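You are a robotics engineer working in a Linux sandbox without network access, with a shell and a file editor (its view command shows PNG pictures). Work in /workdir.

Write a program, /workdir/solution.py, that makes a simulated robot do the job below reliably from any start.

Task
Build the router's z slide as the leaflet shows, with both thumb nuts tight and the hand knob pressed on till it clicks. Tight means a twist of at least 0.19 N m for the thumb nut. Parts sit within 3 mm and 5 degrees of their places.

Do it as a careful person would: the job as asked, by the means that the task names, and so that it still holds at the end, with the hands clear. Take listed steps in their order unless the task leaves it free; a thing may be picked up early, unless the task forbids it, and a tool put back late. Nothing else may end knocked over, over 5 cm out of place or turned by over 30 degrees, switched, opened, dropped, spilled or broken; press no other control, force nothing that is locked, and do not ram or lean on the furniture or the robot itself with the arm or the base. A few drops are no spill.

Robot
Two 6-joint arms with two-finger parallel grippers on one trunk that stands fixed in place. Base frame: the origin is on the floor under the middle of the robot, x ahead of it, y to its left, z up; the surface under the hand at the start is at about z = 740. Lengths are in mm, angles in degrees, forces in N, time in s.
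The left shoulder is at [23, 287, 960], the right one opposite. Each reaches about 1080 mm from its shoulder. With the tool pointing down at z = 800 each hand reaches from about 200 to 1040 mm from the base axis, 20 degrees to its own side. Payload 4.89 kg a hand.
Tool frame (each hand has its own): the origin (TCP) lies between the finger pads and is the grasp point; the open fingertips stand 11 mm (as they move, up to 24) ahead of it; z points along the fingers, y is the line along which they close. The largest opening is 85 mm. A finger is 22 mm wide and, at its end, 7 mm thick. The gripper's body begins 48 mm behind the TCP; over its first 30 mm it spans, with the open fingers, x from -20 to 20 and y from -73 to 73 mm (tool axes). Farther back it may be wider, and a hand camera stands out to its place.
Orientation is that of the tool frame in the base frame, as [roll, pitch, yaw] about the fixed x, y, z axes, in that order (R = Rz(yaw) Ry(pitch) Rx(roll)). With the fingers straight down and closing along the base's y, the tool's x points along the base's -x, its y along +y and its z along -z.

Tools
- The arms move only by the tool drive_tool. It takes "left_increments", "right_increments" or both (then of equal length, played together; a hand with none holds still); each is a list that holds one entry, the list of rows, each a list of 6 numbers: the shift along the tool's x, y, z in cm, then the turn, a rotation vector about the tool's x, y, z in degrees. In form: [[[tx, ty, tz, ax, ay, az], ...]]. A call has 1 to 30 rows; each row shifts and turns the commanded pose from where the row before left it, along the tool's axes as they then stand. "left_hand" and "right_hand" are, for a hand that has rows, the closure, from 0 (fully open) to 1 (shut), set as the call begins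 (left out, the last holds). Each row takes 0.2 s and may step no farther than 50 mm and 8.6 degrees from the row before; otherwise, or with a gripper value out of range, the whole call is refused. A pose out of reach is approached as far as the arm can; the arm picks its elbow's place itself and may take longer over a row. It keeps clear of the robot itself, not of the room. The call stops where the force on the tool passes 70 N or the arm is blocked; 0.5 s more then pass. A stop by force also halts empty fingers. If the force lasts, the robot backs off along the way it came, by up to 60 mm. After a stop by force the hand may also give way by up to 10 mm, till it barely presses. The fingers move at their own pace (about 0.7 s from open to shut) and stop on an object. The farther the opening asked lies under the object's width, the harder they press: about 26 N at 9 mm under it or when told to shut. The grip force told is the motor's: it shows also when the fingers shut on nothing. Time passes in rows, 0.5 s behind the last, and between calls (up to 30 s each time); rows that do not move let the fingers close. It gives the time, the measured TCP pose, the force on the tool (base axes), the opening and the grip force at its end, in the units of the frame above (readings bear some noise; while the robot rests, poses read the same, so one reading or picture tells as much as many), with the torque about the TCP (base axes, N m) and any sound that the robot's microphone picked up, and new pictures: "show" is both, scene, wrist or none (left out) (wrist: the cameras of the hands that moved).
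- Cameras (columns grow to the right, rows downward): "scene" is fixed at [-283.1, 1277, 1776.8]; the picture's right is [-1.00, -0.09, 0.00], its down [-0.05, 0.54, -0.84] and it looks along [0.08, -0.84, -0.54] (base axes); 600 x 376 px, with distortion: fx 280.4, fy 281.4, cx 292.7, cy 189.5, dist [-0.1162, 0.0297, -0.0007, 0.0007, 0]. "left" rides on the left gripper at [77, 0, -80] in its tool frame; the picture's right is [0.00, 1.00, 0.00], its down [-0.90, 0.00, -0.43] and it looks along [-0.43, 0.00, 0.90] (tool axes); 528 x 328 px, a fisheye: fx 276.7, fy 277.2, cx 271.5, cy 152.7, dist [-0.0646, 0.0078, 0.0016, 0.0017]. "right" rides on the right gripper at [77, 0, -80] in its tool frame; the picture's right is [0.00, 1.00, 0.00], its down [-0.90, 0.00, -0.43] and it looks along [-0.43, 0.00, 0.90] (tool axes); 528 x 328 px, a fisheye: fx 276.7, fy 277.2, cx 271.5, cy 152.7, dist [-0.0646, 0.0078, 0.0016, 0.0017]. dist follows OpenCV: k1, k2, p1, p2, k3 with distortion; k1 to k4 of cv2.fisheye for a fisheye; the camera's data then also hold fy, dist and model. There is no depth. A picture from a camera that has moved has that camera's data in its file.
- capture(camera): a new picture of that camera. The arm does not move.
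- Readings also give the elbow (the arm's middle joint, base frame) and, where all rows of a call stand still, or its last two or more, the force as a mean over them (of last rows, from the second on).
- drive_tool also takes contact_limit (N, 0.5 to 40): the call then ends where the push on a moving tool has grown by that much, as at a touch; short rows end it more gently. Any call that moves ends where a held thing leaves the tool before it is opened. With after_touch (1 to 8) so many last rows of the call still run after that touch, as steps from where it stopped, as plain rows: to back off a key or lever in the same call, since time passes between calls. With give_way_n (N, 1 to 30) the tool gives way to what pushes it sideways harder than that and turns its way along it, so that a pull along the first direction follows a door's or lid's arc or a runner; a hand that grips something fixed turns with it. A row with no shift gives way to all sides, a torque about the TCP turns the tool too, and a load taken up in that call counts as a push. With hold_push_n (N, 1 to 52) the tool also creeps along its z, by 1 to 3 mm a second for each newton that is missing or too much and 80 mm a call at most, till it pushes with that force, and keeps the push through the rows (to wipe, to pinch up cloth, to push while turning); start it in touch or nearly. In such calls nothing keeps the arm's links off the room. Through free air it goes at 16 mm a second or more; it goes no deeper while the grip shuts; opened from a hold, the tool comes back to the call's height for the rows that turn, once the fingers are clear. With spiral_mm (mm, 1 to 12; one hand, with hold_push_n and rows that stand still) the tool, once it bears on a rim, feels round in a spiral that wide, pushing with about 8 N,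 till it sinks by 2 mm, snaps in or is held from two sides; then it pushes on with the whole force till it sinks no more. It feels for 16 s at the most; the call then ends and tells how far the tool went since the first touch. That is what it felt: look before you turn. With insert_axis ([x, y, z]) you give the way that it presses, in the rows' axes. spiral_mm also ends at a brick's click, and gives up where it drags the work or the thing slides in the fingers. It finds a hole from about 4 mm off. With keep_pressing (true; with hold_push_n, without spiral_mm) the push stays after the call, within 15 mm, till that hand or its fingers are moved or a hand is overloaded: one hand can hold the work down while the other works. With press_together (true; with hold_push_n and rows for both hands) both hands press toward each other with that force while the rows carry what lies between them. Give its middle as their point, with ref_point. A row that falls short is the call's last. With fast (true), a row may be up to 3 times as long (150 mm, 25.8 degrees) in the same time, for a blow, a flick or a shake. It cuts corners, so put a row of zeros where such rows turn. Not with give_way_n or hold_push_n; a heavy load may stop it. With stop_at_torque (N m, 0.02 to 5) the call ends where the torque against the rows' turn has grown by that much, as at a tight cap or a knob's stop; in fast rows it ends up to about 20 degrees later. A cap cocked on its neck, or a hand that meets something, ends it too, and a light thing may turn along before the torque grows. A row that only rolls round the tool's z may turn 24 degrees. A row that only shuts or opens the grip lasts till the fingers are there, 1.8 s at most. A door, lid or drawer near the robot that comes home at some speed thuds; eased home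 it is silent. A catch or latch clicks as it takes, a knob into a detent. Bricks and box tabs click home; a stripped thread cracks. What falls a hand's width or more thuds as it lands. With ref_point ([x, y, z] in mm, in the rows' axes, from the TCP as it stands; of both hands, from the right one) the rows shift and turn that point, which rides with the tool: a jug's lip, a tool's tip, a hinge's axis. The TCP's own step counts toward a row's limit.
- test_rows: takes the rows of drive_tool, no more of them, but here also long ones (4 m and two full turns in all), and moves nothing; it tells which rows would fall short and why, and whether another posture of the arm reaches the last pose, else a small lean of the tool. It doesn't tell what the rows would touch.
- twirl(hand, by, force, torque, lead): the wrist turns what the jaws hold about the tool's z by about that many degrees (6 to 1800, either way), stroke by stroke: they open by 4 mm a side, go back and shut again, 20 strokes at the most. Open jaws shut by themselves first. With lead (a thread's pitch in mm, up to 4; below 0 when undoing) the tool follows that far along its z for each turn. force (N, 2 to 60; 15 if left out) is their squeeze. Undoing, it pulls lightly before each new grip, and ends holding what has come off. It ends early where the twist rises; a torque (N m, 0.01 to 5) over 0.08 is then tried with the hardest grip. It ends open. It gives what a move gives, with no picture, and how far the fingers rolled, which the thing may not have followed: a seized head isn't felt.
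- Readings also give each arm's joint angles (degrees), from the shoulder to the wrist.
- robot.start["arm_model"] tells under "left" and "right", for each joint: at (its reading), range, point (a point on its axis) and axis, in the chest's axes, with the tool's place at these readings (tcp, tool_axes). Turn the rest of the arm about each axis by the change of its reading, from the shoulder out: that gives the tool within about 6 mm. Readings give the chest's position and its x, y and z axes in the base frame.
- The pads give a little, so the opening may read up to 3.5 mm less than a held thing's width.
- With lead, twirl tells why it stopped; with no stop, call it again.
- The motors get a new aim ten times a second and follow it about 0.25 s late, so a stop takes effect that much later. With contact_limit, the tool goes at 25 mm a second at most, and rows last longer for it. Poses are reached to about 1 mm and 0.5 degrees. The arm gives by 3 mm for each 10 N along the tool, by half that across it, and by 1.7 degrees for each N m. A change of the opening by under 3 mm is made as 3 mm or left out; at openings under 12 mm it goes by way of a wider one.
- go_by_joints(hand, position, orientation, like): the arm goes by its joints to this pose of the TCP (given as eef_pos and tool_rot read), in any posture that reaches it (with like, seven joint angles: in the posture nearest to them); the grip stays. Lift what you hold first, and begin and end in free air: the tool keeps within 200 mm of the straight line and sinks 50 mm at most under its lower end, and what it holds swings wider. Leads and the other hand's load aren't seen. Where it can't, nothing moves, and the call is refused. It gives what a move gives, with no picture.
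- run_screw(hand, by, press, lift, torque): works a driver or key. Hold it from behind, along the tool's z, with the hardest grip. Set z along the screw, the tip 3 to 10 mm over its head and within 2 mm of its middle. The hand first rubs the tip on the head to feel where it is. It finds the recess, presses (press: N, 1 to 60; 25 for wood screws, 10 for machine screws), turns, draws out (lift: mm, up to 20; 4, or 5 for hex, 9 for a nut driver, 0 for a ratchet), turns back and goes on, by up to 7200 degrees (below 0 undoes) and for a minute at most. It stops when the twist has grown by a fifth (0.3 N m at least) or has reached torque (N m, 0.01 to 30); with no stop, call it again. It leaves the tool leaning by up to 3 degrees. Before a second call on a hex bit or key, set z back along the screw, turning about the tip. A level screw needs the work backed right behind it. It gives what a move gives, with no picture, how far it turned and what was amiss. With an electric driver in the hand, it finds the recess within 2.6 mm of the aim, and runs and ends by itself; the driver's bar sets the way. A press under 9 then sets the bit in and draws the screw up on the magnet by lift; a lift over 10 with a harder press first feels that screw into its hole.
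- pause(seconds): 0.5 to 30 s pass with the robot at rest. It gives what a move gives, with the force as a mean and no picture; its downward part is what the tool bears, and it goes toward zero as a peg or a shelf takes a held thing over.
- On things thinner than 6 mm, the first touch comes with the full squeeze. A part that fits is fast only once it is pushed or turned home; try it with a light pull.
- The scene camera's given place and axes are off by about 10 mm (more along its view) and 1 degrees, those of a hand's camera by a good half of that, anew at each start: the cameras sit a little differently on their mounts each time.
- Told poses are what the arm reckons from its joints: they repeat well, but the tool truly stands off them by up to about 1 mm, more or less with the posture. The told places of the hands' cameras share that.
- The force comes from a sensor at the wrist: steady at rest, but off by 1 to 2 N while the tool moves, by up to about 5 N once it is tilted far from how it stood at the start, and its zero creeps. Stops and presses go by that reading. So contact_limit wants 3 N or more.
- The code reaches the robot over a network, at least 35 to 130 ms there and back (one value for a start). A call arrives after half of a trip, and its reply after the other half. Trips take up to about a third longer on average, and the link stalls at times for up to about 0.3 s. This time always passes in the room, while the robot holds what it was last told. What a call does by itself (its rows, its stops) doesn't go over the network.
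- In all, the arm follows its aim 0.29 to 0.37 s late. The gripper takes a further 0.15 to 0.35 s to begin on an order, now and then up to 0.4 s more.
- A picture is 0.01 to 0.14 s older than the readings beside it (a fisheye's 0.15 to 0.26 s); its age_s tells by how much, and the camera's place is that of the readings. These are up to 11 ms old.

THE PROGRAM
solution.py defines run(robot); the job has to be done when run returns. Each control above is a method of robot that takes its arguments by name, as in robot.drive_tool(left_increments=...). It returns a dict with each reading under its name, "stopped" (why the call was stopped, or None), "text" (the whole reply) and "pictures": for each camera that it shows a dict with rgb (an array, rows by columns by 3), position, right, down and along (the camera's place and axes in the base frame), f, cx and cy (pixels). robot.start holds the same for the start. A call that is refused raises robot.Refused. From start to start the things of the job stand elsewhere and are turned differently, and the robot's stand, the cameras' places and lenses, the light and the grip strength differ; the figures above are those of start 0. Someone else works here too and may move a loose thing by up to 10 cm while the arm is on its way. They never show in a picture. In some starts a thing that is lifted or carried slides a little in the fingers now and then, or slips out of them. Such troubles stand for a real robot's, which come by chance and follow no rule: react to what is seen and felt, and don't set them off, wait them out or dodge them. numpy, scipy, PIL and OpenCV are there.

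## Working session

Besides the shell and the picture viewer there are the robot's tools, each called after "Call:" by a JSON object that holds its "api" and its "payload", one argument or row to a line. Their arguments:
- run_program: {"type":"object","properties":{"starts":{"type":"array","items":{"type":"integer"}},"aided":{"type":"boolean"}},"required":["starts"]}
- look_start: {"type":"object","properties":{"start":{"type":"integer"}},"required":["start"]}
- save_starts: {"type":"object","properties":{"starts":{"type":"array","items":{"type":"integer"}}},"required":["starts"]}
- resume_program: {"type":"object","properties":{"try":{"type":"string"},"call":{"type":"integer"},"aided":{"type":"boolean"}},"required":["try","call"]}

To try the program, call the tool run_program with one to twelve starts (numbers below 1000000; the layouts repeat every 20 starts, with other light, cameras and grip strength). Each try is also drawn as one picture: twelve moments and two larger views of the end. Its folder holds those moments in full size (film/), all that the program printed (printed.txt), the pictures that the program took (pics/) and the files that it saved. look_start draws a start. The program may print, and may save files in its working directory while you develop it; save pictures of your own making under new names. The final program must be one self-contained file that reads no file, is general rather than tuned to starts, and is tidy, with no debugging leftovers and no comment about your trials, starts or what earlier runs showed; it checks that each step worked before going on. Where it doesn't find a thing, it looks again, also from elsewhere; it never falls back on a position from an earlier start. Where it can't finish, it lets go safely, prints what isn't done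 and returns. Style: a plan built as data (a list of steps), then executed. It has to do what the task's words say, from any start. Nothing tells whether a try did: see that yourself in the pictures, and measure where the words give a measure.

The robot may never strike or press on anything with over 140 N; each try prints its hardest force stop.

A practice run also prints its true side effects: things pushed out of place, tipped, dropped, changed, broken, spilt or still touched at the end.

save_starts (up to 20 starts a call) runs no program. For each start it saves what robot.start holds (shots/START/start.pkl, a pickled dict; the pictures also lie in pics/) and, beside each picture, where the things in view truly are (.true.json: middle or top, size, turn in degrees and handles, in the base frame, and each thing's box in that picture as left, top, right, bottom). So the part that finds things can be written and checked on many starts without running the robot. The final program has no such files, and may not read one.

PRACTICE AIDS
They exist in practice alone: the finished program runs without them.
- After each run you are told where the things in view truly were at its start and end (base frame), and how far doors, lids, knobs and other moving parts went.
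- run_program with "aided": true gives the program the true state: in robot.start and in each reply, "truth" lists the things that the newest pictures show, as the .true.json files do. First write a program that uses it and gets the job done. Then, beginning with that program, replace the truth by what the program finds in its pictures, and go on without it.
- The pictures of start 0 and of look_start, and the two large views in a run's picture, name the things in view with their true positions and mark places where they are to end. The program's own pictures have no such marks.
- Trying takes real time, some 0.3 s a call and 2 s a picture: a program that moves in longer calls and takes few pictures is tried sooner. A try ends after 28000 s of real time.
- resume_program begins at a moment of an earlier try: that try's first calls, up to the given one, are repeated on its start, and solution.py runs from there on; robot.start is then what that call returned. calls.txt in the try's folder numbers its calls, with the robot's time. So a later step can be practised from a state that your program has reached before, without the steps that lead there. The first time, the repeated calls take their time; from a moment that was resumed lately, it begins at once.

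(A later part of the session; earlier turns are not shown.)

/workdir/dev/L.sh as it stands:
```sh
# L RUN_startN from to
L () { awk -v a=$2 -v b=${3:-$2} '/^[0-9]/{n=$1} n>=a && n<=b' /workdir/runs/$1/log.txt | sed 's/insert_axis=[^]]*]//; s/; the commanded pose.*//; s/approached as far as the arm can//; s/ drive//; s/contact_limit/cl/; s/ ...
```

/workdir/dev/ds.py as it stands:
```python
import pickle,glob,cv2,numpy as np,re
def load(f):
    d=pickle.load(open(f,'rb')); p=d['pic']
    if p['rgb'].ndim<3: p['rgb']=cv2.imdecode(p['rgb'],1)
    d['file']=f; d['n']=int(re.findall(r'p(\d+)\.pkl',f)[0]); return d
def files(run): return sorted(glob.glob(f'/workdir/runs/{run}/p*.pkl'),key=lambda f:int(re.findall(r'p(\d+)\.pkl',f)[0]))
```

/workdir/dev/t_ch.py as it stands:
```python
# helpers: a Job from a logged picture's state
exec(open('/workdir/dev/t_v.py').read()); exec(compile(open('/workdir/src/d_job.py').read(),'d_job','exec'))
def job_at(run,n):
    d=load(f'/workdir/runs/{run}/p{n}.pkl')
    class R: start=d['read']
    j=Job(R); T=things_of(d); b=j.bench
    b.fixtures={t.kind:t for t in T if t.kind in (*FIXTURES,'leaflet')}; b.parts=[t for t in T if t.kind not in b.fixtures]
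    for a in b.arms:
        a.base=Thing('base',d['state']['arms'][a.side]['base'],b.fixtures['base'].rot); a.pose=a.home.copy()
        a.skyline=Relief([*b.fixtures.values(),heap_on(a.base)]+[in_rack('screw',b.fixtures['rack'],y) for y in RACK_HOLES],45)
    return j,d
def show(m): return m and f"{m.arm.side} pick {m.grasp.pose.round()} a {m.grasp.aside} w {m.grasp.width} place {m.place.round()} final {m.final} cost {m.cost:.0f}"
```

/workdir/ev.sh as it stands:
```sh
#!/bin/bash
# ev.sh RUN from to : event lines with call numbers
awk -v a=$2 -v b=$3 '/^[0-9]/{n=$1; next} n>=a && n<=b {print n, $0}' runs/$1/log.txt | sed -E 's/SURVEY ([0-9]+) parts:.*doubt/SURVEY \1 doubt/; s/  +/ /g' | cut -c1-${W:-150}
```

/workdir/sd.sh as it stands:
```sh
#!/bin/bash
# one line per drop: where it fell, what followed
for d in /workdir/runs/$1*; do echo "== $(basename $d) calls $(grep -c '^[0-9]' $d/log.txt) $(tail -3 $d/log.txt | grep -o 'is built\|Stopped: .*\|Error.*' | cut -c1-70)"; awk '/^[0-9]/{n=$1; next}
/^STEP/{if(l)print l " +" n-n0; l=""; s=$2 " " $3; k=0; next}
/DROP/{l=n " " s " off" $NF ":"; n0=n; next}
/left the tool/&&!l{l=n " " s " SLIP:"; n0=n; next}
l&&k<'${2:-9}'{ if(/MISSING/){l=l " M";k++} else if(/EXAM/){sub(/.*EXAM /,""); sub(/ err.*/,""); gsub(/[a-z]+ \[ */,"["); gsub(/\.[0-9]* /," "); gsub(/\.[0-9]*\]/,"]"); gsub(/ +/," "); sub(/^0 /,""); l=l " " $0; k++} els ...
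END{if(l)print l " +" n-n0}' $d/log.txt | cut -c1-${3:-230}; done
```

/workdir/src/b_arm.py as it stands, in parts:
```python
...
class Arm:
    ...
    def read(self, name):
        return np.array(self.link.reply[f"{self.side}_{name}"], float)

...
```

Call:
{"api": "run_program", "payload": {
  "starts": [94,95,96,97,98,99],
  "aided": true
}}

```text
start 94: the program ran to its end; ended at 2479 s after 943 calls; force stops 0; side effects: none; picture: runs/034_start94/film.png
truly, at the start (base frame, mm): ball bearing middle [701.0, -99.0, 752.0], turned -82.0 degrees; guide rod middle [745.0, 370.0, 809.0], turned -90.0 degrees; rubber buffer middle [594.0, 22.0, 745.0], turned 80.0 degrees; flanged bush middle [855.0, -63.0, 757.0], turned 49.0 degrees; ball bearing middle [704.0, -57.0, 752.0], turned -84.0 degrees; guide rod middle [745.0, 260.0, 809.0], turned -90.0 degrees; rubber buffer middle [775.0, -2.0, 745.0], turned 92.0 degrees; flanged bush middle [589.0, -26.0, 757.0], turned -17.0 degrees; carriage middle [509.0, 252.0, 754.0], turned -120.0 degrees; lead screw middle [745.0, 315.0, 816.0], turned -90.0 degrees; top bridge middle [638.0, 273.0, 747.0], turned 96.0 degrees; spacer middle [525.0, -47.0, 745.0], turned -29.0 degrees; thumb nut middle [588.0, -234.0, 748.0], turned 116.0 degrees; thumb nut middle [492.0, 167.0, 748.0], turned 103.0 degrees; hand knob middle [521.0, -180.0, 750.0], turned -44.0 degrees
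truly, at the end (base frame, mm): guide rod middle [695.0, 134.0, 817.0], turned -157.0 degrees; rubber buffer middle [695.0, 66.0, 779.0], turned -30.0 degrees; flanged bush middle [696.0, 134.0, 803.0], turned 122.0 degrees; ball bearing middle [696.0, 100.0, 878.0], turned -169.0 degrees; guide rod middle [695.0, 66.0, 817.0], turned -158.0 degrees; flanged bush middle [695.0, 66.0, 803.0], turned -106.0 degrees; carriage middle [695.0, 100.0, 798.0], turned -91.0 degrees; lead screw middle [695.0, 100.0, 837.0], turned -92.0 degrees; top bridge middle [696.0, 100.0, 873.0], turned 90.0 degrees; spacer middle [696.0, 100.0, 887.0], turned 41.0 degrees; thumb nut middle [695.0, 162.0, 887.0], turned 71.0 degrees; thumb nut middle [695.0, 38.0, 887.0], turned 166.0 degrees; hand knob middle [695.0, 100.0, 902.0], turned 24.0 degrees; motor terminal middle [670.0, -649.0, 761.0], turned -90.0 degrees; motor terminal middle [670.0, -695.0, 761.0], turned -90.0 degrees; flat box lid flap middle [670.0, 670.0, 741.0], turned to 0.0 degrees (shut 90.0, open 0.0)
truly, parts that move: flat box lid flap turns from 90 (shut) to 0 (open) degrees: 0 at the start, 0 to 0 on the way, 0 at the end; flat box right lid wing turns from 90 (shut) to 0 (open) degrees: 0 at the start, 0 to 0 on the way, 0 at the end; flat box left lid wing turns from 90 (shut) to 0 (open) degrees: 0 at the start, 0 to 0 on the way, 0 at the end

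start 95: the program ran to its end; ended at 2006 s after 898 calls; force stops 0; side effects: none; picture: runs/034_start95/film.png
truly, at the start (base frame, mm): ball bearing middle [775.0, -103.0, 752.0], turned -80.0 degrees; guide rod middle [795.0, 370.0, 809.0], turned -90.0 degrees; rubber buffer middle [585.0, -101.0, 745.0], turned 166.0 degrees; flanged bush middle [632.0, 110.0, 757.0], turned 9.0 degrees; ball bearing middle [734.0, -103.0, 754.0], turned -104.0 degrees; guide rod middle [795.0, 260.0, 809.0], turned -90.0 degrees; rubber buffer middle [766.0, -247.0, 745.0], turned -7.0 degrees; flanged bush middle [636.0, 28.0, 757.0], turned -72.0 degrees; carriage middle [661.0, 327.0, 754.0], turned 72.0 degrees; lead screw middle [795.0, 315.0, 816.0], turned -90.0 degrees; top bridge middle [601.0, 213.0, 747.0], turned 177.0 degrees; spacer middle [562.0, -21.0, 745.0], turned -156.0 degrees; thumb nut middle [806.0, 164.0, 748.0], turned 159.0 degrees; thumb nut middle [751.0, -14.0, 748.0], turned -33.0 degrees; hand knob middle [573.0, 104.0, 750.0], turned -14.0 degrees
truly, at the end (base frame, mm): ball bearing middle [775.0, -103.0, 752.0], turned -80.0 degrees; guide rod middle [737.0, 274.0, 801.0], turned -134.0 degrees; rubber buffer middle [585.0, -101.0, 745.0], turned 166.0 degrees; flanged bush middle [632.0, 110.0, 757.0], turned 9.0 degrees; ball bearing middle [745.0, 100.0, 773.0], turned -57.0 degrees; guide rod middle [745.0, 66.0, 817.0], turned -157.0 degrees; rubber buffer middle [766.0, -247.0, 745.0], turned -7.0 degrees; flanged bush middle [636.0, 28.0, 757.0], turned -72.0 degrees; carriage middle [661.0, 327.0, 754.0], turned 72.0 degrees; lead screw middle [795.0, 315.0, 816.0], turned -90.0 degrees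; top bridge middle [601.0, 213.0, 747.0], turned 177.0 degrees; spacer middle [562.0, -21.0, 745.0], turned -156.0 degrees; thumb nut middle [545.0, -200.0, 748.0], turned 159.0 degrees; thumb nut middle [626.0, -167.0, 748.0], turned -132.0 degrees; hand knob middle [573.0, 104.0, 750.0], turned -14.0 degrees; motor terminal middle [720.0, -649.0, 761.0], turned -90.0 degrees
truly, parts that move: flat box lid flap turns from 90 (shut) to 0 (open) degrees: 0 at the start, 0 to 0 on the way, 0 at the end; flat box left lid wing turns from 90 (shut) to 0 (open) degrees: 0 at the start, 0 to 0 on the way, 0 at the end; flat box lid turns from 90 (shut) to 0 (open) degrees: 0 at the start, 0 to 0 on the way, 0 at the end; flat box right lid wing turns from 90 (shut) to 0 (open) degrees: 0 at the start, 0 to 0 on the way, 0 at the end

start 96: the program ran to its end; ended at 2465 s after 931 calls; force stops 0; side effects: none; picture: runs/034_start96/film.png
truly, at the start (base frame, mm): ball bearing middle [737.0, -205.0, 754.0], turned -75.0 degrees; guide rod middle [745.0, 270.0, 809.0], turned -90.0 degrees; rubber buffer middle [463.0, -142.0, 745.0], turned 12.0 degrees; flanged bush middle [528.0, -145.0, 757.0], turned 173.0 degrees; ball bearing middle [697.0, -162.0, 755.0], turned -91.0 degrees; guide rod middle [745.0, 160.0, 809.0], turned -90.0 degrees; rubber buffer middle [808.0, -133.0, 745.0], turned 134.0 degrees; flanged bush middle [572.0, -194.0, 757.0], turned -58.0 degrees; carriage middle [560.0, -12.0, 754.0], turned -102.0 degrees; lead screw middle [745.0, 215.0, 816.0], turned -90.0 degrees; top bridge middle [826.0, 173.0, 747.0], turned 99.0 degrees; spacer middle [807.0, -89.0, 745.0], turned -46.0 degrees; thumb nut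 middle [816.0, -31.0, 748.0], turned -133.0 degrees; thumb nut middle [607.0, -138.0, 748.0], turned 175.0 degrees; hand knob middle [522.0, -235.0, 750.0], turned 179.0 degrees
truly, at the end (base frame, mm): ball bearing middle [695.0, 0.0, 878.0], turned -83.0 degrees; guide rod middle [695.0, 34.0, 817.0], turned -169.0 degrees; flanged bush middle [695.0, -34.0, 803.0], turned -120.0 degrees; guide rod middle [695.0, -34.0, 817.0], turned -145.0 degrees; flanged bush middle [695.0, 34.0, 803.0], turned 18.0 degrees; carriage middle [695.0, 0.0, 798.0], turned -90.0 degrees; lead screw middle [695.0, 0.0, 837.0], turned -90.0 degrees; top bridge middle [695.0, 0.0, 873.0], turned 90.0 degrees; spacer middle [695.0, 0.0, 887.0], turned 5.0 degrees; thumb nut middle [695.0, 62.0, 887.0], turned 166.0 degrees; thumb nut middle [695.0, -62.0, 887.0], turned -154.0 degrees; hand knob middle [695.0, 0.0, 902.0], turned -113.0 degrees; flat box right lid wing middle [568.0, 664.0, 741.0], turned to 0.0 degrees (shut 90.0, open 0.0); flat box lid flap middle [670.0, 570.0, 741.0], turned to 0.0 degrees (shut 90.0, open 0.0); flat box lid middle [670.0, 667.0, 741.0], turned to 0.0 degrees (shut 90.0, open 0.0)
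truly, parts that move: flat box right lid wing turns from 90 (shut) to 0 (open) degrees: 0 at the start, 0 to 0 on the way, 0 at the end; flat box lid flap turns from 90 (shut) to 0 (open) degrees: 0 at the start, 0 to 0 on the way, 0 at the end; flat box lid turns from 90 (shut) to 0 (open) degrees: 0 at the start, 0 to 0 on the way, 0 at the end; flat box right back ear turns from 90 (shut) to 0 (open) degrees: 0 at the start, 0 to 0 on the way, 0 at the end; flat box left lid wing turns from 90 (shut) to 0 (open) degrees: 0 at the start, 0 to 0 on the way, 0 at the end

start 97: the program ran to its end; ended at 4667 s after 1884 calls; force stops 0; side effects: none; picture: runs/034_start97/film.png
truly, at the start (base frame, mm): ball bearing middle [699.0, -117.0, 752.0], turned -97.0 degrees; guide rod middle [745.0, 320.0, 809.0], turned -90.0 degrees; rubber buffer middle [807.0, -229.0, 745.0], turned 54.0 degrees; flanged bush middle [535.0, -147.0, 757.0], turned 71.0 degrees; ball bearing middle [740.0, -110.0, 760.0], turned -90.0 degrees; guide rod middle [745.0, 210.0, 809.0], turned -90.0 degrees; rubber buffer middle [580.0, 114.0, 745.0], turned -135.0 degrees; flanged bush middle [630.0, 28.0, 757.0], turned 63.0 degrees; carriage middle [869.0, 233.0, 754.0], turned 28.0 degrees; lead screw middle [745.0, 265.0, 816.0], turned -90.0 degrees; top bridge middle [597.0, 205.0, 747.0], turned -17.0 degrees; spacer middle [775.0, -56.0, 745.0], turned -178.0 degrees; thumb nut middle [534.0, 84.0, 748.0], turned -5.0 degrees; thumb nut middle [775.0, -12.0, 748.0], turned 119.0 degrees; hand knob middle [508.0, 22.0, 750.0], turned -65.0 degrees
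truly, at the end (base frame, mm): ball bearing middle [695.0, 50.0, 878.0], turned 22.0 degrees; guide rod middle [695.0, 84.0, 817.0], turned -158.0 degrees; flanged bush middle [695.0, 83.0, 803.0], turned -10.0 degrees; guide rod middle [695.0, 16.0, 817.0], turned -160.0 degrees; flanged bush middle [695.0, 15.0, 803.0], turned -11.0 degrees; carriage middle [695.0, 49.0, 798.0], turned 90.0 degrees; lead screw middle [695.0, 49.0, 837.0], turned -72.0 degrees; top bridge middle [695.0, 50.0, 873.0], turned -90.0 degrees; spacer middle [695.0, 50.0, 887.0], turned -178.0 degrees; thumb nut middle [695.0, -12.0, 887.0], turned -106.0 degrees; thumb nut middle [695.0, 112.0, 887.0], turned 84.0 degrees; hand knob middle [166.0, 93.0, 56.0], turned 6.0 degrees; flat box right lid wing middle [568.0, 714.0, 741.0], turned to 0.0 degrees (shut 90.0, open 0.0); flat box lid flap middle [670.0, 620.0, 741.0], turned to 0.0 degrees (shut 90.0, open 0.0); motor terminal middle [670.0, -699.0, 761.0], turned -90.0 degrees; flat box lid middle [670.0, 717.0, 741.0], turned to 0.0 degrees (shut 90.0, open 0.0)
truly, parts that move: flat box right lid wing turns from 90 (shut) to 0 (open) degrees: 0 at the start, 0 to 0 on the way, 0 at the end; flat box lid flap turns from 90 (shut) to 0 (open) degrees: 0 at the start, 0 to 0 on the way, 0 at the end; flat box lid turns from 90 (shut) to 0 (open) degrees: 0 at the start, 0 to 0 on the way, 0 at the end; flat box left lid wing turns from 90 (shut) to 0 (open) degrees: 0 at the start, 0 to 0 on the way, 0 at the end

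start 98: the program ran to its end; ended at 2248 s after 940 calls; force stops 0; side effects: none; picture: runs/034_start98/film.png
truly, at the start (base frame, mm): ball bearing middle [782.0, -187.0, 752.0], turned -89.0 degrees; guide rod middle [845.0, 270.0, 809.0], turned -90.0 degrees; rubber buffer middle [737.0, -144.0, 745.0], turned 96.0 degrees; flanged bush middle [692.0, -145.0, 757.0], turned -37.0 degrees; ball bearing middle [830.0, -179.0, 752.0], turned -86.0 degrees; guide rod middle [845.0, 160.0, 809.0], turned -90.0 degrees; rubber buffer middle [648.0, -71.0, 745.0], turned -80.0 degrees; flanged bush middle [913.0, -171.0, 757.0], turned 79.0 degrees; carriage middle [641.0, 217.0, 754.0], turned -94.0 degrees; lead screw middle [845.0, 215.0, 816.0], turned -90.0 degrees; top bridge middle [742.0, 142.0, 747.0], turned 66.0 degrees; spacer middle [1010.0, -296.0, 745.0], turned 76.0 degrees; thumb nut middle [723.0, -325.0, 748.0], turned -86.0 degrees; thumb nut middle [902.0, -249.0, 748.0], turned -6.0 degrees; hand knob middle [687.0, -257.0, 750.0], turned -72.0 degrees
truly, at the end (base frame, mm): ball bearing middle [794.0, -45.0, 884.0], turned -89.0 degrees; guide rod middle [795.0, 34.0, 817.0], turned -147.0 degrees; flanged bush middle [795.0, -34.0, 803.0], turned -132.0 degrees; guide rod middle [795.0, -34.0, 817.0], turned -79.0 degrees; flanged bush middle [795.0, 34.0, 803.0], turned 142.0 degrees; carriage middle [795.0, 0.0, 798.0], turned -90.0 degrees; lead screw middle [795.0, 0.0, 837.0], turned -25.0 degrees; top bridge middle [795.0, 0.0, 873.0], turned 90.0 degrees; spacer middle [1010.0, -296.0, 745.0], turned 76.0 degrees; thumb nut middle [723.0, -325.0, 748.0], turned -86.0 degrees; thumb nut middle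 [902.0, -249.0, 748.0], turned -6.0 degrees; hand knob middle [687.0, -257.0, 750.0], turned -72.0 degrees; flat box right lid wing middle [668.0, 664.0, 741.0], turned to 0.0 degrees (shut 90.0, open 0.0)
truly, parts that move: flat box right lid wing turns from 90 (shut) to 0 (open) degrees: 0 at the start, 0 to 0 on the way, 0 at the end; flat box lid flap turns from 90 (shut) to 0 (open) degrees: 0 at the start, 0 to 0 on the way, 0 at the end; flat box left lid wing turns from 90 (shut) to 0 (open) degrees: 0 at the start, 0 to 0 on the way, 0 at the end; flat box lid turns from 90 (shut) to 0 (open) degrees: 0 at the start, 0 to 0 on the way, 0 at the end; flat box right back ear turns from 90 (shut) to 0 (open) degrees: 0 at the start, 0 to 0 on the way, 0 at the end

start 99: the program ran to its end; ended at 2826 s after 1108 calls; force stops 0; side effects: none; picture: runs/034_start99/film.png
truly, at the start (base frame, mm): ball bearing middle [738.0, -148.0, 752.0], turned -96.0 degrees; guide rod middle [795.0, 320.0, 809.0], turned -90.0 degrees; rubber buffer middle [586.0, -119.0, 745.0], turned -79.0 degrees; flanged bush middle [555.0, -293.0, 757.0], turned -160.0 degrees; ball bearing middle [783.0, -156.0, 754.0], turned -74.0 degrees; guide rod middle [795.0, 210.0, 809.0], turned -90.0 degrees; rubber buffer middle [752.0, -67.0, 745.0], turned -60.0 degrees; flanged bush middle [599.0, -171.0, 757.0], turned -83.0 degrees; carriage middle [857.0, 96.0, 754.0], turned 94.0 degrees; lead screw middle [795.0, 265.0, 816.0], turned -90.0 degrees; top bridge middle [637.0, 348.0, 747.0], turned -32.0 degrees; spacer middle [603.0, 138.0, 745.0], turned 34.0 degrees; thumb nut middle [828.0, 11.0, 748.0], turned 10.0 degrees; thumb nut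 middle [664.0, -174.0, 748.0], turned -137.0 degrees; hand knob middle [688.0, 164.0, 750.0], turned -142.0 degrees
truly, at the end (base frame, mm): guide rod middle [745.0, 84.0, 817.0], turned -166.0 degrees; flanged bush middle [745.0, 83.0, 803.0], turned -81.0 degrees; ball bearing middle [745.0, 50.0, 878.0], turned -45.0 degrees; guide rod middle [745.0, 16.0, 817.0], turned -157.0 degrees; rubber buffer middle [745.0, 15.0, 779.0], turned 115.0 degrees; flanged bush middle [745.0, 16.0, 803.0], turned -172.0 degrees; carriage middle [745.0, 49.0, 798.0], turned 90.0 degrees; lead screw middle [745.0, 50.0, 837.0], turned 117.0 degrees; top bridge middle [745.0, 49.0, 873.0], turned -90.0 degrees; spacer middle [745.0, 50.0, 887.0], turned 126.0 degrees; thumb nut middle [745.0, -12.0, 887.0], turned -27.0 degrees; thumb nut middle [745.0, 112.0, 887.0], turned 92.0 degrees; hand knob middle [745.0, 50.0, 902.0], turned 129.0 degrees; flat box right lid wing middle [618.0, 714.0, 741.0], turned to 0.0 degrees (shut 90.0, open 0.0); flat box lid flap middle [720.0, 620.0, 741.0], turned to 0.0 degrees (shut 90.0, open 0.0)
truly, parts that move: flat box right lid wing turns from 90 (shut) to 0 (open) degrees: 0 at the start, 0 to 0 on the way, 0 at the end; flat box lid flap turns from 90 (shut) to 0 (open) degrees: 0 at the start, 0 to 0 on the way, 0 at the end; flat box lid turns from 90 (shut) to 0 (open) degrees: 0 at the start, 0 to 0 on the way, 0 at the end; flat box left lid wing turns from 90 (shut) to 0 (open) degrees: 0 at the start, 0 to 0 on the way, 0 at the end
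```

```bash
cd /workdir; ./sd.sh 034 | cut -c1-230; ./ev.sh 034_start95 130 500 | head -40
```

```text
== 034_start94 calls 943 is built
62 lower bearing off76: [619 42 743] T2/180 <the bearing is no longer where it was> [701 -99 751] T0/0 seat1.5 +110
421 lead screw off56: M M [753 100 807] T0/0 seat-0.5 +76
515 top bridge off33: [534 90 746] T180/180 relay [509 60 814] T90/90 relay [508 60 747] T0/0 seat0.2 +103
673 first thumb off72: [506 87 750] T39/40 seat-5.7 +70
763 second thumb off48: [683 115 887] T0/0 seat-5.9 +63
846 spacer  off35: [615 68 745 ] T0/180 seat1.3 +59
== 034_start95 calls 898 Stopped: too many tries. Not done: second guide rod, first buffer, sec
90  SLIP: +20
196 second guide SLIP: M M [796 260 809 ] T0/0 M M [738 275 801] T0/0 [775 291 746] T93/0 M M +702
== 034_start96 calls 931 is built
62 lower bearing off23: [679 -22 778] T1/0 seat0.4 +67
373 lead screw off68: M M [763 0 808] T0/0 seat1.7 +80
540 first thumb off71: [751 -43 751] T85/133 [607 -138 747] T0/0 seat-5.5 +83
== 034_start97 calls 1884 Stopped: too many tries. Not done: hand knob.
62 lower bearing off78: [621 2 743] T2/180 seat0.1 +66
379 lead screw off105: M M [702 168 754] T84/83 seat-0.6 +89
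486 top bridge off67: [621 99 747 ] T0/0 NOMOVE [1010 -356 761] T85/0 [474 -326 762] T116/0 [624 167 747 ] T180/0 NOMOVE shove5 [615 24 747] T0/0 NOMOVE +356
860 upper bearing off7: [693 22 883] T3/180 seat-0.4 +55
934 first thumb off41: [534 82 747] T0/0 seat-5.6 +66
1152 hand knob off55: M M M M [683 -12 795] T90/180 [688 61 774] T125/180 M M [694 60 765] T5/180 +732
== 034_start98 calls 940 Stopped: too many tries. Not done: upper bearing, first thumb nut, sec
62 lower bearing off6: seat0.1 seat1.5 +20
447 lead screw off82: [674 51 751 ] T95/95 seat-0.2 +72
573 upper bearing off47: [790 -48 887] T0/0 <the jaws do not hold the bearing> [789 -48 887] T0/0 <the jaws do not hold the bearing> [790 -46 887] T0/0 <the jaws do not hold the bearing> [791 -46 887] T0/0 <the bearing is no longe
== 034_start99 calls 1108 is built
62 lower bearing off63: [661 21 742] T1/180 seat1.4 +67
392 lead screw off34: M [800 173 749] T94/95 <no way was found for the hand> [643 -0 749] T95/96 seat-0.5 +145
555 top bridge off97: [664 144 747 ] T180/180 relay [585 21 814] T90/90 relay [585 20 746] T0/0 seat0.3 +109
684 upper bearing off41: [751 9 883] T0/0 seat1.5 +61
804 second thumb off102: [683 40 753 ] T90/90 relay [554 30 753] T90/90 relay [583 21 748] T1/0 seat-5.8 +119
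941 spacer  off28: [667 68 745 ] T0/180 seat0.1 +58
1017 hand knob off109: [559 182 759 ] T90/90 relay [584 31 750 ] T0/0 seat-0.6 <The z slide is built.> +91
135 ok HELD [ 0.5 -0.3 -0.9] m 0.50 bearing [745.3 100.2 792. ] T4/2 err [0.3 0.2 1. ]
137 ok WORK True calls 1 left -0.4
143 ok PRESS bearing 0.1
149 ok SEAT 0.67 dz -0.2 bearing [745.5 100.8 772.3] T0/0 err [ 0.5 0.8 -0.7]
149 STEP first guide rod
156 ok EXAM 0.61 rod [796.1 261. 809. ] T0/0 err [1.1 1. 0. ]
156 ok MOVE left pick [796 261 864 0 0] a 0 w 10.0 place [746 67 872 -68 0] cost 5
159 ok CONF q 0.70 shift [ 0.7 -0.3 -0. ] rod [796.8 260.8 809. ] T0/0 err [1.8 0.8 0. ]
169 HELD [1.6 0.5 0.2] m 0.61 rod [745.4 68.5 859.4] T1/0 err [ 0.4 0.5 -0.6]
171 ok WORK True calls 1 left -7.4
177 ok PRESS rod -0.4
181 ok SEAT 0.68 dz 0.3 rod [745.9 66.9 817. ] T0/0 err [0.9 0.9 0. ]
181 STEP second guide rod
188 ok EXAM 0.65 rod [796.2 371.1 809. ] T0/0 err [1.2 1.1 0. ]
188 ok MOVE left pick [796 371 864 0 0] a 0 w 10.0 place [746 135 872 -68 0] cost 5
191 ok CONF q 0.70 shift [ 0.4 -0.3 0. ] rod [796.6 370.9 809. ] T0/0 err [1.6 0.9 0. ]
196 second guide rod: stopped in row 13 (left hand): the held thing left the tool
206 SEAT 0.16 dz 16.6 None
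223 ok SURVEY 14 doubt rod
223 MISSING 1
244 ok SURVEY 14 doubt rod
244 MISSING 1
251 EXAM 0.09 rod [796. 260.9 809. ] T0/0 err [ 59. -13.1 8. ]
269 ok SURVEY 14 doubt rod rod
269 MISSING 1
290 ok SURVEY 14 doubt 
290 MISSING 1
297 EXAM 0.25 rod [738.1 275.1 801.9] T0/0 err [1.1 1.1 0.9]
305 EXAM 0.04 rod [775.4 291.2 746.1] T93/0 err [ 38.4 17.2 -54.9]
323 ok SURVEY 14 doubt rod
323 MISSING 1
344 ok SURVEY 14 doubt rod
344 MISSING 1
351 EXAM 0.11 rod [796.4 261.6 809. ] T0/0 err [ 59.4 -12.4 8. ]
358 EXAM 0.22 rod [738. 275. 801.5] T0/0 err [1. 1. 0.5]
376 ok SURVEY 14 doubt rod
376 MISSING 1
397 ok SURVEY 14 doubt 
397 MISSING 1
415 ok SURVEY 14 doubt rod
```

```bash
cd /workdir; cat dev/t_v.py; source dev/L.sh; L 034_start95 291 298 | grep PIC; cd dev; cat > /tmp/t4.py <<'E'
exec(open('/workdir/dev/t_ch.py').read())
import glob
ims=[]
for n in range(291,298):
    try: d=load(f'/workdir/runs/034_start95/p{n}.pkl')
    except: continue
    ims.append(cv2.imdecode(d['pic']['rgb'],1)[...,::-1])
cv2.imwrite('/workdir/v/a.png',np.hstack(ims))
E
python3 /tmp/t4.py
```

```text
exec(open('/workdir/dev/off.py').read())
def crop(v,t,sc=4,h=45,others=(),hx=None):
    hx=hx or h
    u=v.project(t.pos).astype(int); im=draw(v,[t],sc,others); im=np.pad(im,((400,400),(400,400),(0,0)))
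    return im[(u[1]-h)*sc+400:(u[1]+h)*sc+400,(u[0]-hx)*sc+400:(u[0]+hx)*sc+400][::-1,::-1]
293 l PIC look_at examine new
295 l PIC look_at examine new
297 l PIC look_at examine newTraceback (most recent call last):
  File "/tmp/t4.py", line 7, in <module>
    ims.append(cv2.imdecode(d['pic']['rgb'],1)[...,::-1])
               ~~~~~~~~~~~~^^^^^^^^^^^^^^^^^^^
cv2.error: OpenCV(4.12.0) /io/opencv/modules/imgcodecs/src/loadsave.cpp:1268: error: (-215:Assertion failed) buf.checkVector(1, CV_8U) > 0 in function 'imdecode_'
```

```bash
cd /workdir/dev; cat off.py | head -50; cat t_ex.py
```

```text
import sys,time; sys.path.insert(0,'/workdir/dev')
from ds import *
src=''.join(open(f'/workdir/src/{n}.py').read() for n in ('a_data','b_arm','c_1view','c_2find'))
exec(compile(src,'src','exec'))
np.set_printoptions(suppress=True, precision=2, linewidth=200)
NAMES = {'ball bearing': 'bearing', 'guide rod': 'rod', 'rubber buffer': 'buffer', 'carriage': 'carriage', 'flanged bush': 'bush', 'lead screw': 'screw', 'top bridge': 'bridge', 'thumb nut': 'nut', 'spacer': 'spacer', 'hand knob': 'knob'}
def mkview(d,mount=None,side=None):
    class R: start=d['read'] if 'read' in d else d
    a=Arm(Link(R),side or d['side'])
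    if mount is not None: a.mount=mount
    v=View(d['pic'] if 'pic' in d else d['pictures'][side],a); v.d=d; return v
PAL=np.zeros((256,3),np.uint8)
for b,c in ((1,(150,110,80)),(2,(120,180,220)),(4,(0,140,255)),(8,(0,0,255)),(16,(0,200,0)),(32,(255,0,0)),(64,(30,30,30)),(128,(230,230,230))): PAL[b]=c
def draw(v,things,sc=2,others=()):
    im=cv2.resize(v.rgb.astype(np.uint8)[...,::-1],None,fx=sc,fy=sc,interpolation=cv2.INTER_CUBIC)
    for t in things:
        P,_=visible_edges(t,v,others)
        for u in v.project(t.at(P)): cv2.circle(im,tuple(np.round(((u+.5)*sc-.5)*16).astype(int)),14,(255,0,255),-1,cv2.LINE_AA,4)
    return im
def mont(ims,cols,name='a'):
    while len(ims)%cols: ims.append(ims[0]*0)
    cv2.imwrite(f'/workdir/v/{name}.png',np.vstack([np.hstack(ims[i:i+cols]) for i in range(0,len(ims),cols)]))
RUNS=['013_start2']+[f'014_start{s}' for s in (0,3,4,5,6,7,8,9)]
def survey_views(run):
    M=pickle.load(open('/workdir/dev/mounts.pkl','rb'))
    D=[load(f) for f in files(run)[:14]]; D=[d for d in D if d['by'][1]=='get_bearings']
    V=[mkview(d,M[run,d['side']][0]) for d in D]
    base=Thing('base',(M[run,'left'][1]+M[run,'right'][1])/2,M[run,'left'][2])
    T={(t['name'],tuple(t['centre'])):t for d in D for t in d['truth']}
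    return V,base,list(T.values()),D[0]['state']['base'][0]
def fixtures_of(V,base):
    known=[base]
    for k in ('board','rack','leaflet'):
        m=Map(V,known,base.pos[:2],(320,420),3)
        sc,t=m.best([resting(k,y) for y in (range(-90,90,4) if k!='leaflet' else range(-40,41,3))],square(base.pos,[280,300]))
        if k!='leaflet': t,q=fit_edges(t,V,[5,5,.01,.01,.01,4],known,reaches=(6,4,3,2))
        known.append(t)
    return known
def nearest(T,t):
    L=[x for x in T if NAMES.get(x['name'])==t.kind]
    if not L: return None,np.full(3,999.)
    x=min(L,key=lambda x:np.linalg.norm(x['centre']-t.pos)); return x,t.pos-x['centre']
def pairs(run):
    M=pickle.load(open('/workdir/dev/mounts.pkl','rb')); D=[load(f) for f in files(run)]
    for a,b in zip(D,D[1:]):
        if a['by'][0]=='find' and b['by'][0]=='take':
            yield [mkview(d,M[run,d['side']][0]) for d in (a,b)],a,b
def things_of(d): return [Thing(*t) for t in d['state']['things']]
def lv(run,n):
    d=load(f'/workdir/runs/{run}/p{n}.pkl'); return mkview(d,d['state']['mount'])
# t_ex.py RUN... : replays the examine calls of runs; prints those that are poor or wrong
exec(open('/workdir/dev/t_v.py').read())
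def exams(run):
    pics=[]
    for line in open(f'/workdir/runs/{run}/log.txt'):
        m=re.match(r'(\d+) . PIC (.*)',line)
        if m: pics=pics+[int(m[1])] if 'examine' in m[2] else []
        m=re.search(r'EXAM (\S+) (\w+) \[(.*?)\] T(\d+)',line)
        if m and pics:
            yield pics,m[2],np.array(m[3].split(),float),int(m[4]),float(m[1]); pics=[]
def replay(run,pics,kind,pos,tilt):
    V=[lv(run,n) for n in pics]; T=things_of(V[0].d)
    L=[t for t in T if t.kind==kind and not t.fitted and np.linalg.norm(t.pos-pos)<25]
    if L: lead=L[0]
    elif kind in SHAFTS and tilt<20: lead=Thing(kind,pos,np.eye(3))
    else: lead=resting(kind,0,90*(kind in SHAFTS)); lead.pos+=np.r_[pos[:2],TABLE]
    class B:
        arms=[V[0].arm]
        def things(s,but=None): return [t for t in T if t is not but]
    e=Eyes(B()); it=iter(V); e.look_at=lambda *a,**k:list(islice(it,1))
    return e.examine(lead),V,[t for v in V for t in v.d['truth'] or []]
if __name__=='__main__':
    import os
    K=os.environ.get('K','').split(); n=bad=0; t0=time.time()
    for run in sys.argv[1:]:
        for pics,kind,pos,tilt,old in exams(run):
            if K and kind not in K: continue
            (m,t),V,TR=replay(run,pics,kind,pos,tilt); x,e=nearest(TR,t); n+=1
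            dt=abs(t.tilt-x['tilt']) if x else 0
            if kind in SYMMETRIC and x: dt=min(dt,abs(180-t.tilt-x['tilt']))
            wrong=np.abs(e[:2]).max()>3 or abs(e[2])>2 or dt>6
            if np.linalg.norm(e)>30 and m<.2: continue
            if wrong or m<.4: bad+=1; print(run[2:].replace('_start','/'),pics[-1],kind,f'{old:.2f}->{m:.2f}',t.pos.round(),f'T{t.tilt:.0f}/{x and x["tilt"]}',e.round(1),'WRONG'*int(wrong))
    print(n,'exams',bad,'listed',round((time.time()-t0)/n,1),'s each')
```

```bash
cd /workdir; ls; wc -l src/*; cat dev/t_v.py; cat dev/t_ex.py
```

```text
build.sh
dev
ev.sh
kin.sh
mont.py
old
pics
res.sh
runs
sd.sh
shots
sm.sh
solution.py
src
start0
tab.py
v
  220 src/a_data.py
  298 src/b_arm.py
  497 src/c_1view.py
  388 src/c_2find.py
  556 src/d_job.py
 1959 total
exec(open('/workdir/dev/off.py').read())
def crop(v,t,sc=4,h=45,others=(),hx=None):
    hx=hx or h
    u=v.project(t.pos).astype(int); im=draw(v,[t],sc,others); im=np.pad(im,((400,400),(400,400),(0,0)))
    return im[(u[1]-h)*sc+400:(u[1]+h)*sc+400,(u[0]-hx)*sc+400:(u[0]+hx)*sc+400][::-1,::-1]
# t_ex.py RUN... : replays the examine calls of runs; prints those that are poor or wrong
exec(open('/workdir/dev/t_v.py').read())
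def exams(run):
    pics=[]
    for line in open(f'/workdir/runs/{run}/log.txt'):
        m=re.match(r'(\d+) . PIC (.*)',line)
        if m: pics=pics+[int(m[1])] if 'examine' in m[2] else []
        m=re.search(r'EXAM (\S+) (\w+) \[(.*?)\] T(\d+)',line)
        if m and pics:
            yield pics,m[2],np.array(m[3].split(),float),int(m[4]),float(m[1]); pics=[]
def replay(run,pics,kind,pos,tilt):
    V=[lv(run,n) for n in pics]; T=things_of(V[0].d)
    L=[t for t in T if t.kind==kind and not t.fitted and np.linalg.norm(t.pos-pos)<25]
    if L: lead=L[0]
    elif kind in SHAFTS and tilt<20: lead=Thing(kind,pos,np.eye(3))
    else: lead=resting(kind,0,90*(kind in SHAFTS)); lead.pos+=np.r_[pos[:2],TABLE]
    class B:
        arms=[V[0].arm]
        def things(s,but=None): return [t for t in T if t is not but]
    e=Eyes(B()); it=iter(V); e.look_at=lambda *a,**k:list(islice(it,1))
    return e.examine(lead),V,[t for v in V for t in v.d['truth'] or []]
if __name__=='__main__':
    import os
    K=os.environ.get('K','').split(); n=bad=0; t0=time.time()
    for run in sys.argv[1:]:
        for pics,kind,pos,tilt,old in exams(run):
            if K and kind not in K: continue
            (m,t),V,TR=replay(run,pics,kind,pos,tilt); x,e=nearest(TR,t); n+=1
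            dt=abs(t.tilt-x['tilt']) if x else 0
            if kind in SYMMETRIC and x: dt=min(dt,abs(180-t.tilt-x['tilt']))
            wrong=np.abs(e[:2]).max()>3 or abs(e[2])>2 or dt>6
            if np.linalg.norm(e)>30 and m<.2: continue
            if wrong or m<.4: bad+=1; print(run[2:].replace('_start','/'),pics[-1],kind,f'{old:.2f}->{m:.2f}',t.pos.round(),f'T{t.tilt:.0f}/{x and x["tilt"]}',e.round(1),'WRONG'*int(wrong))
    print(n,'exams',bad,'listed',round((time.time()-t0)/n,1),'s each')
```

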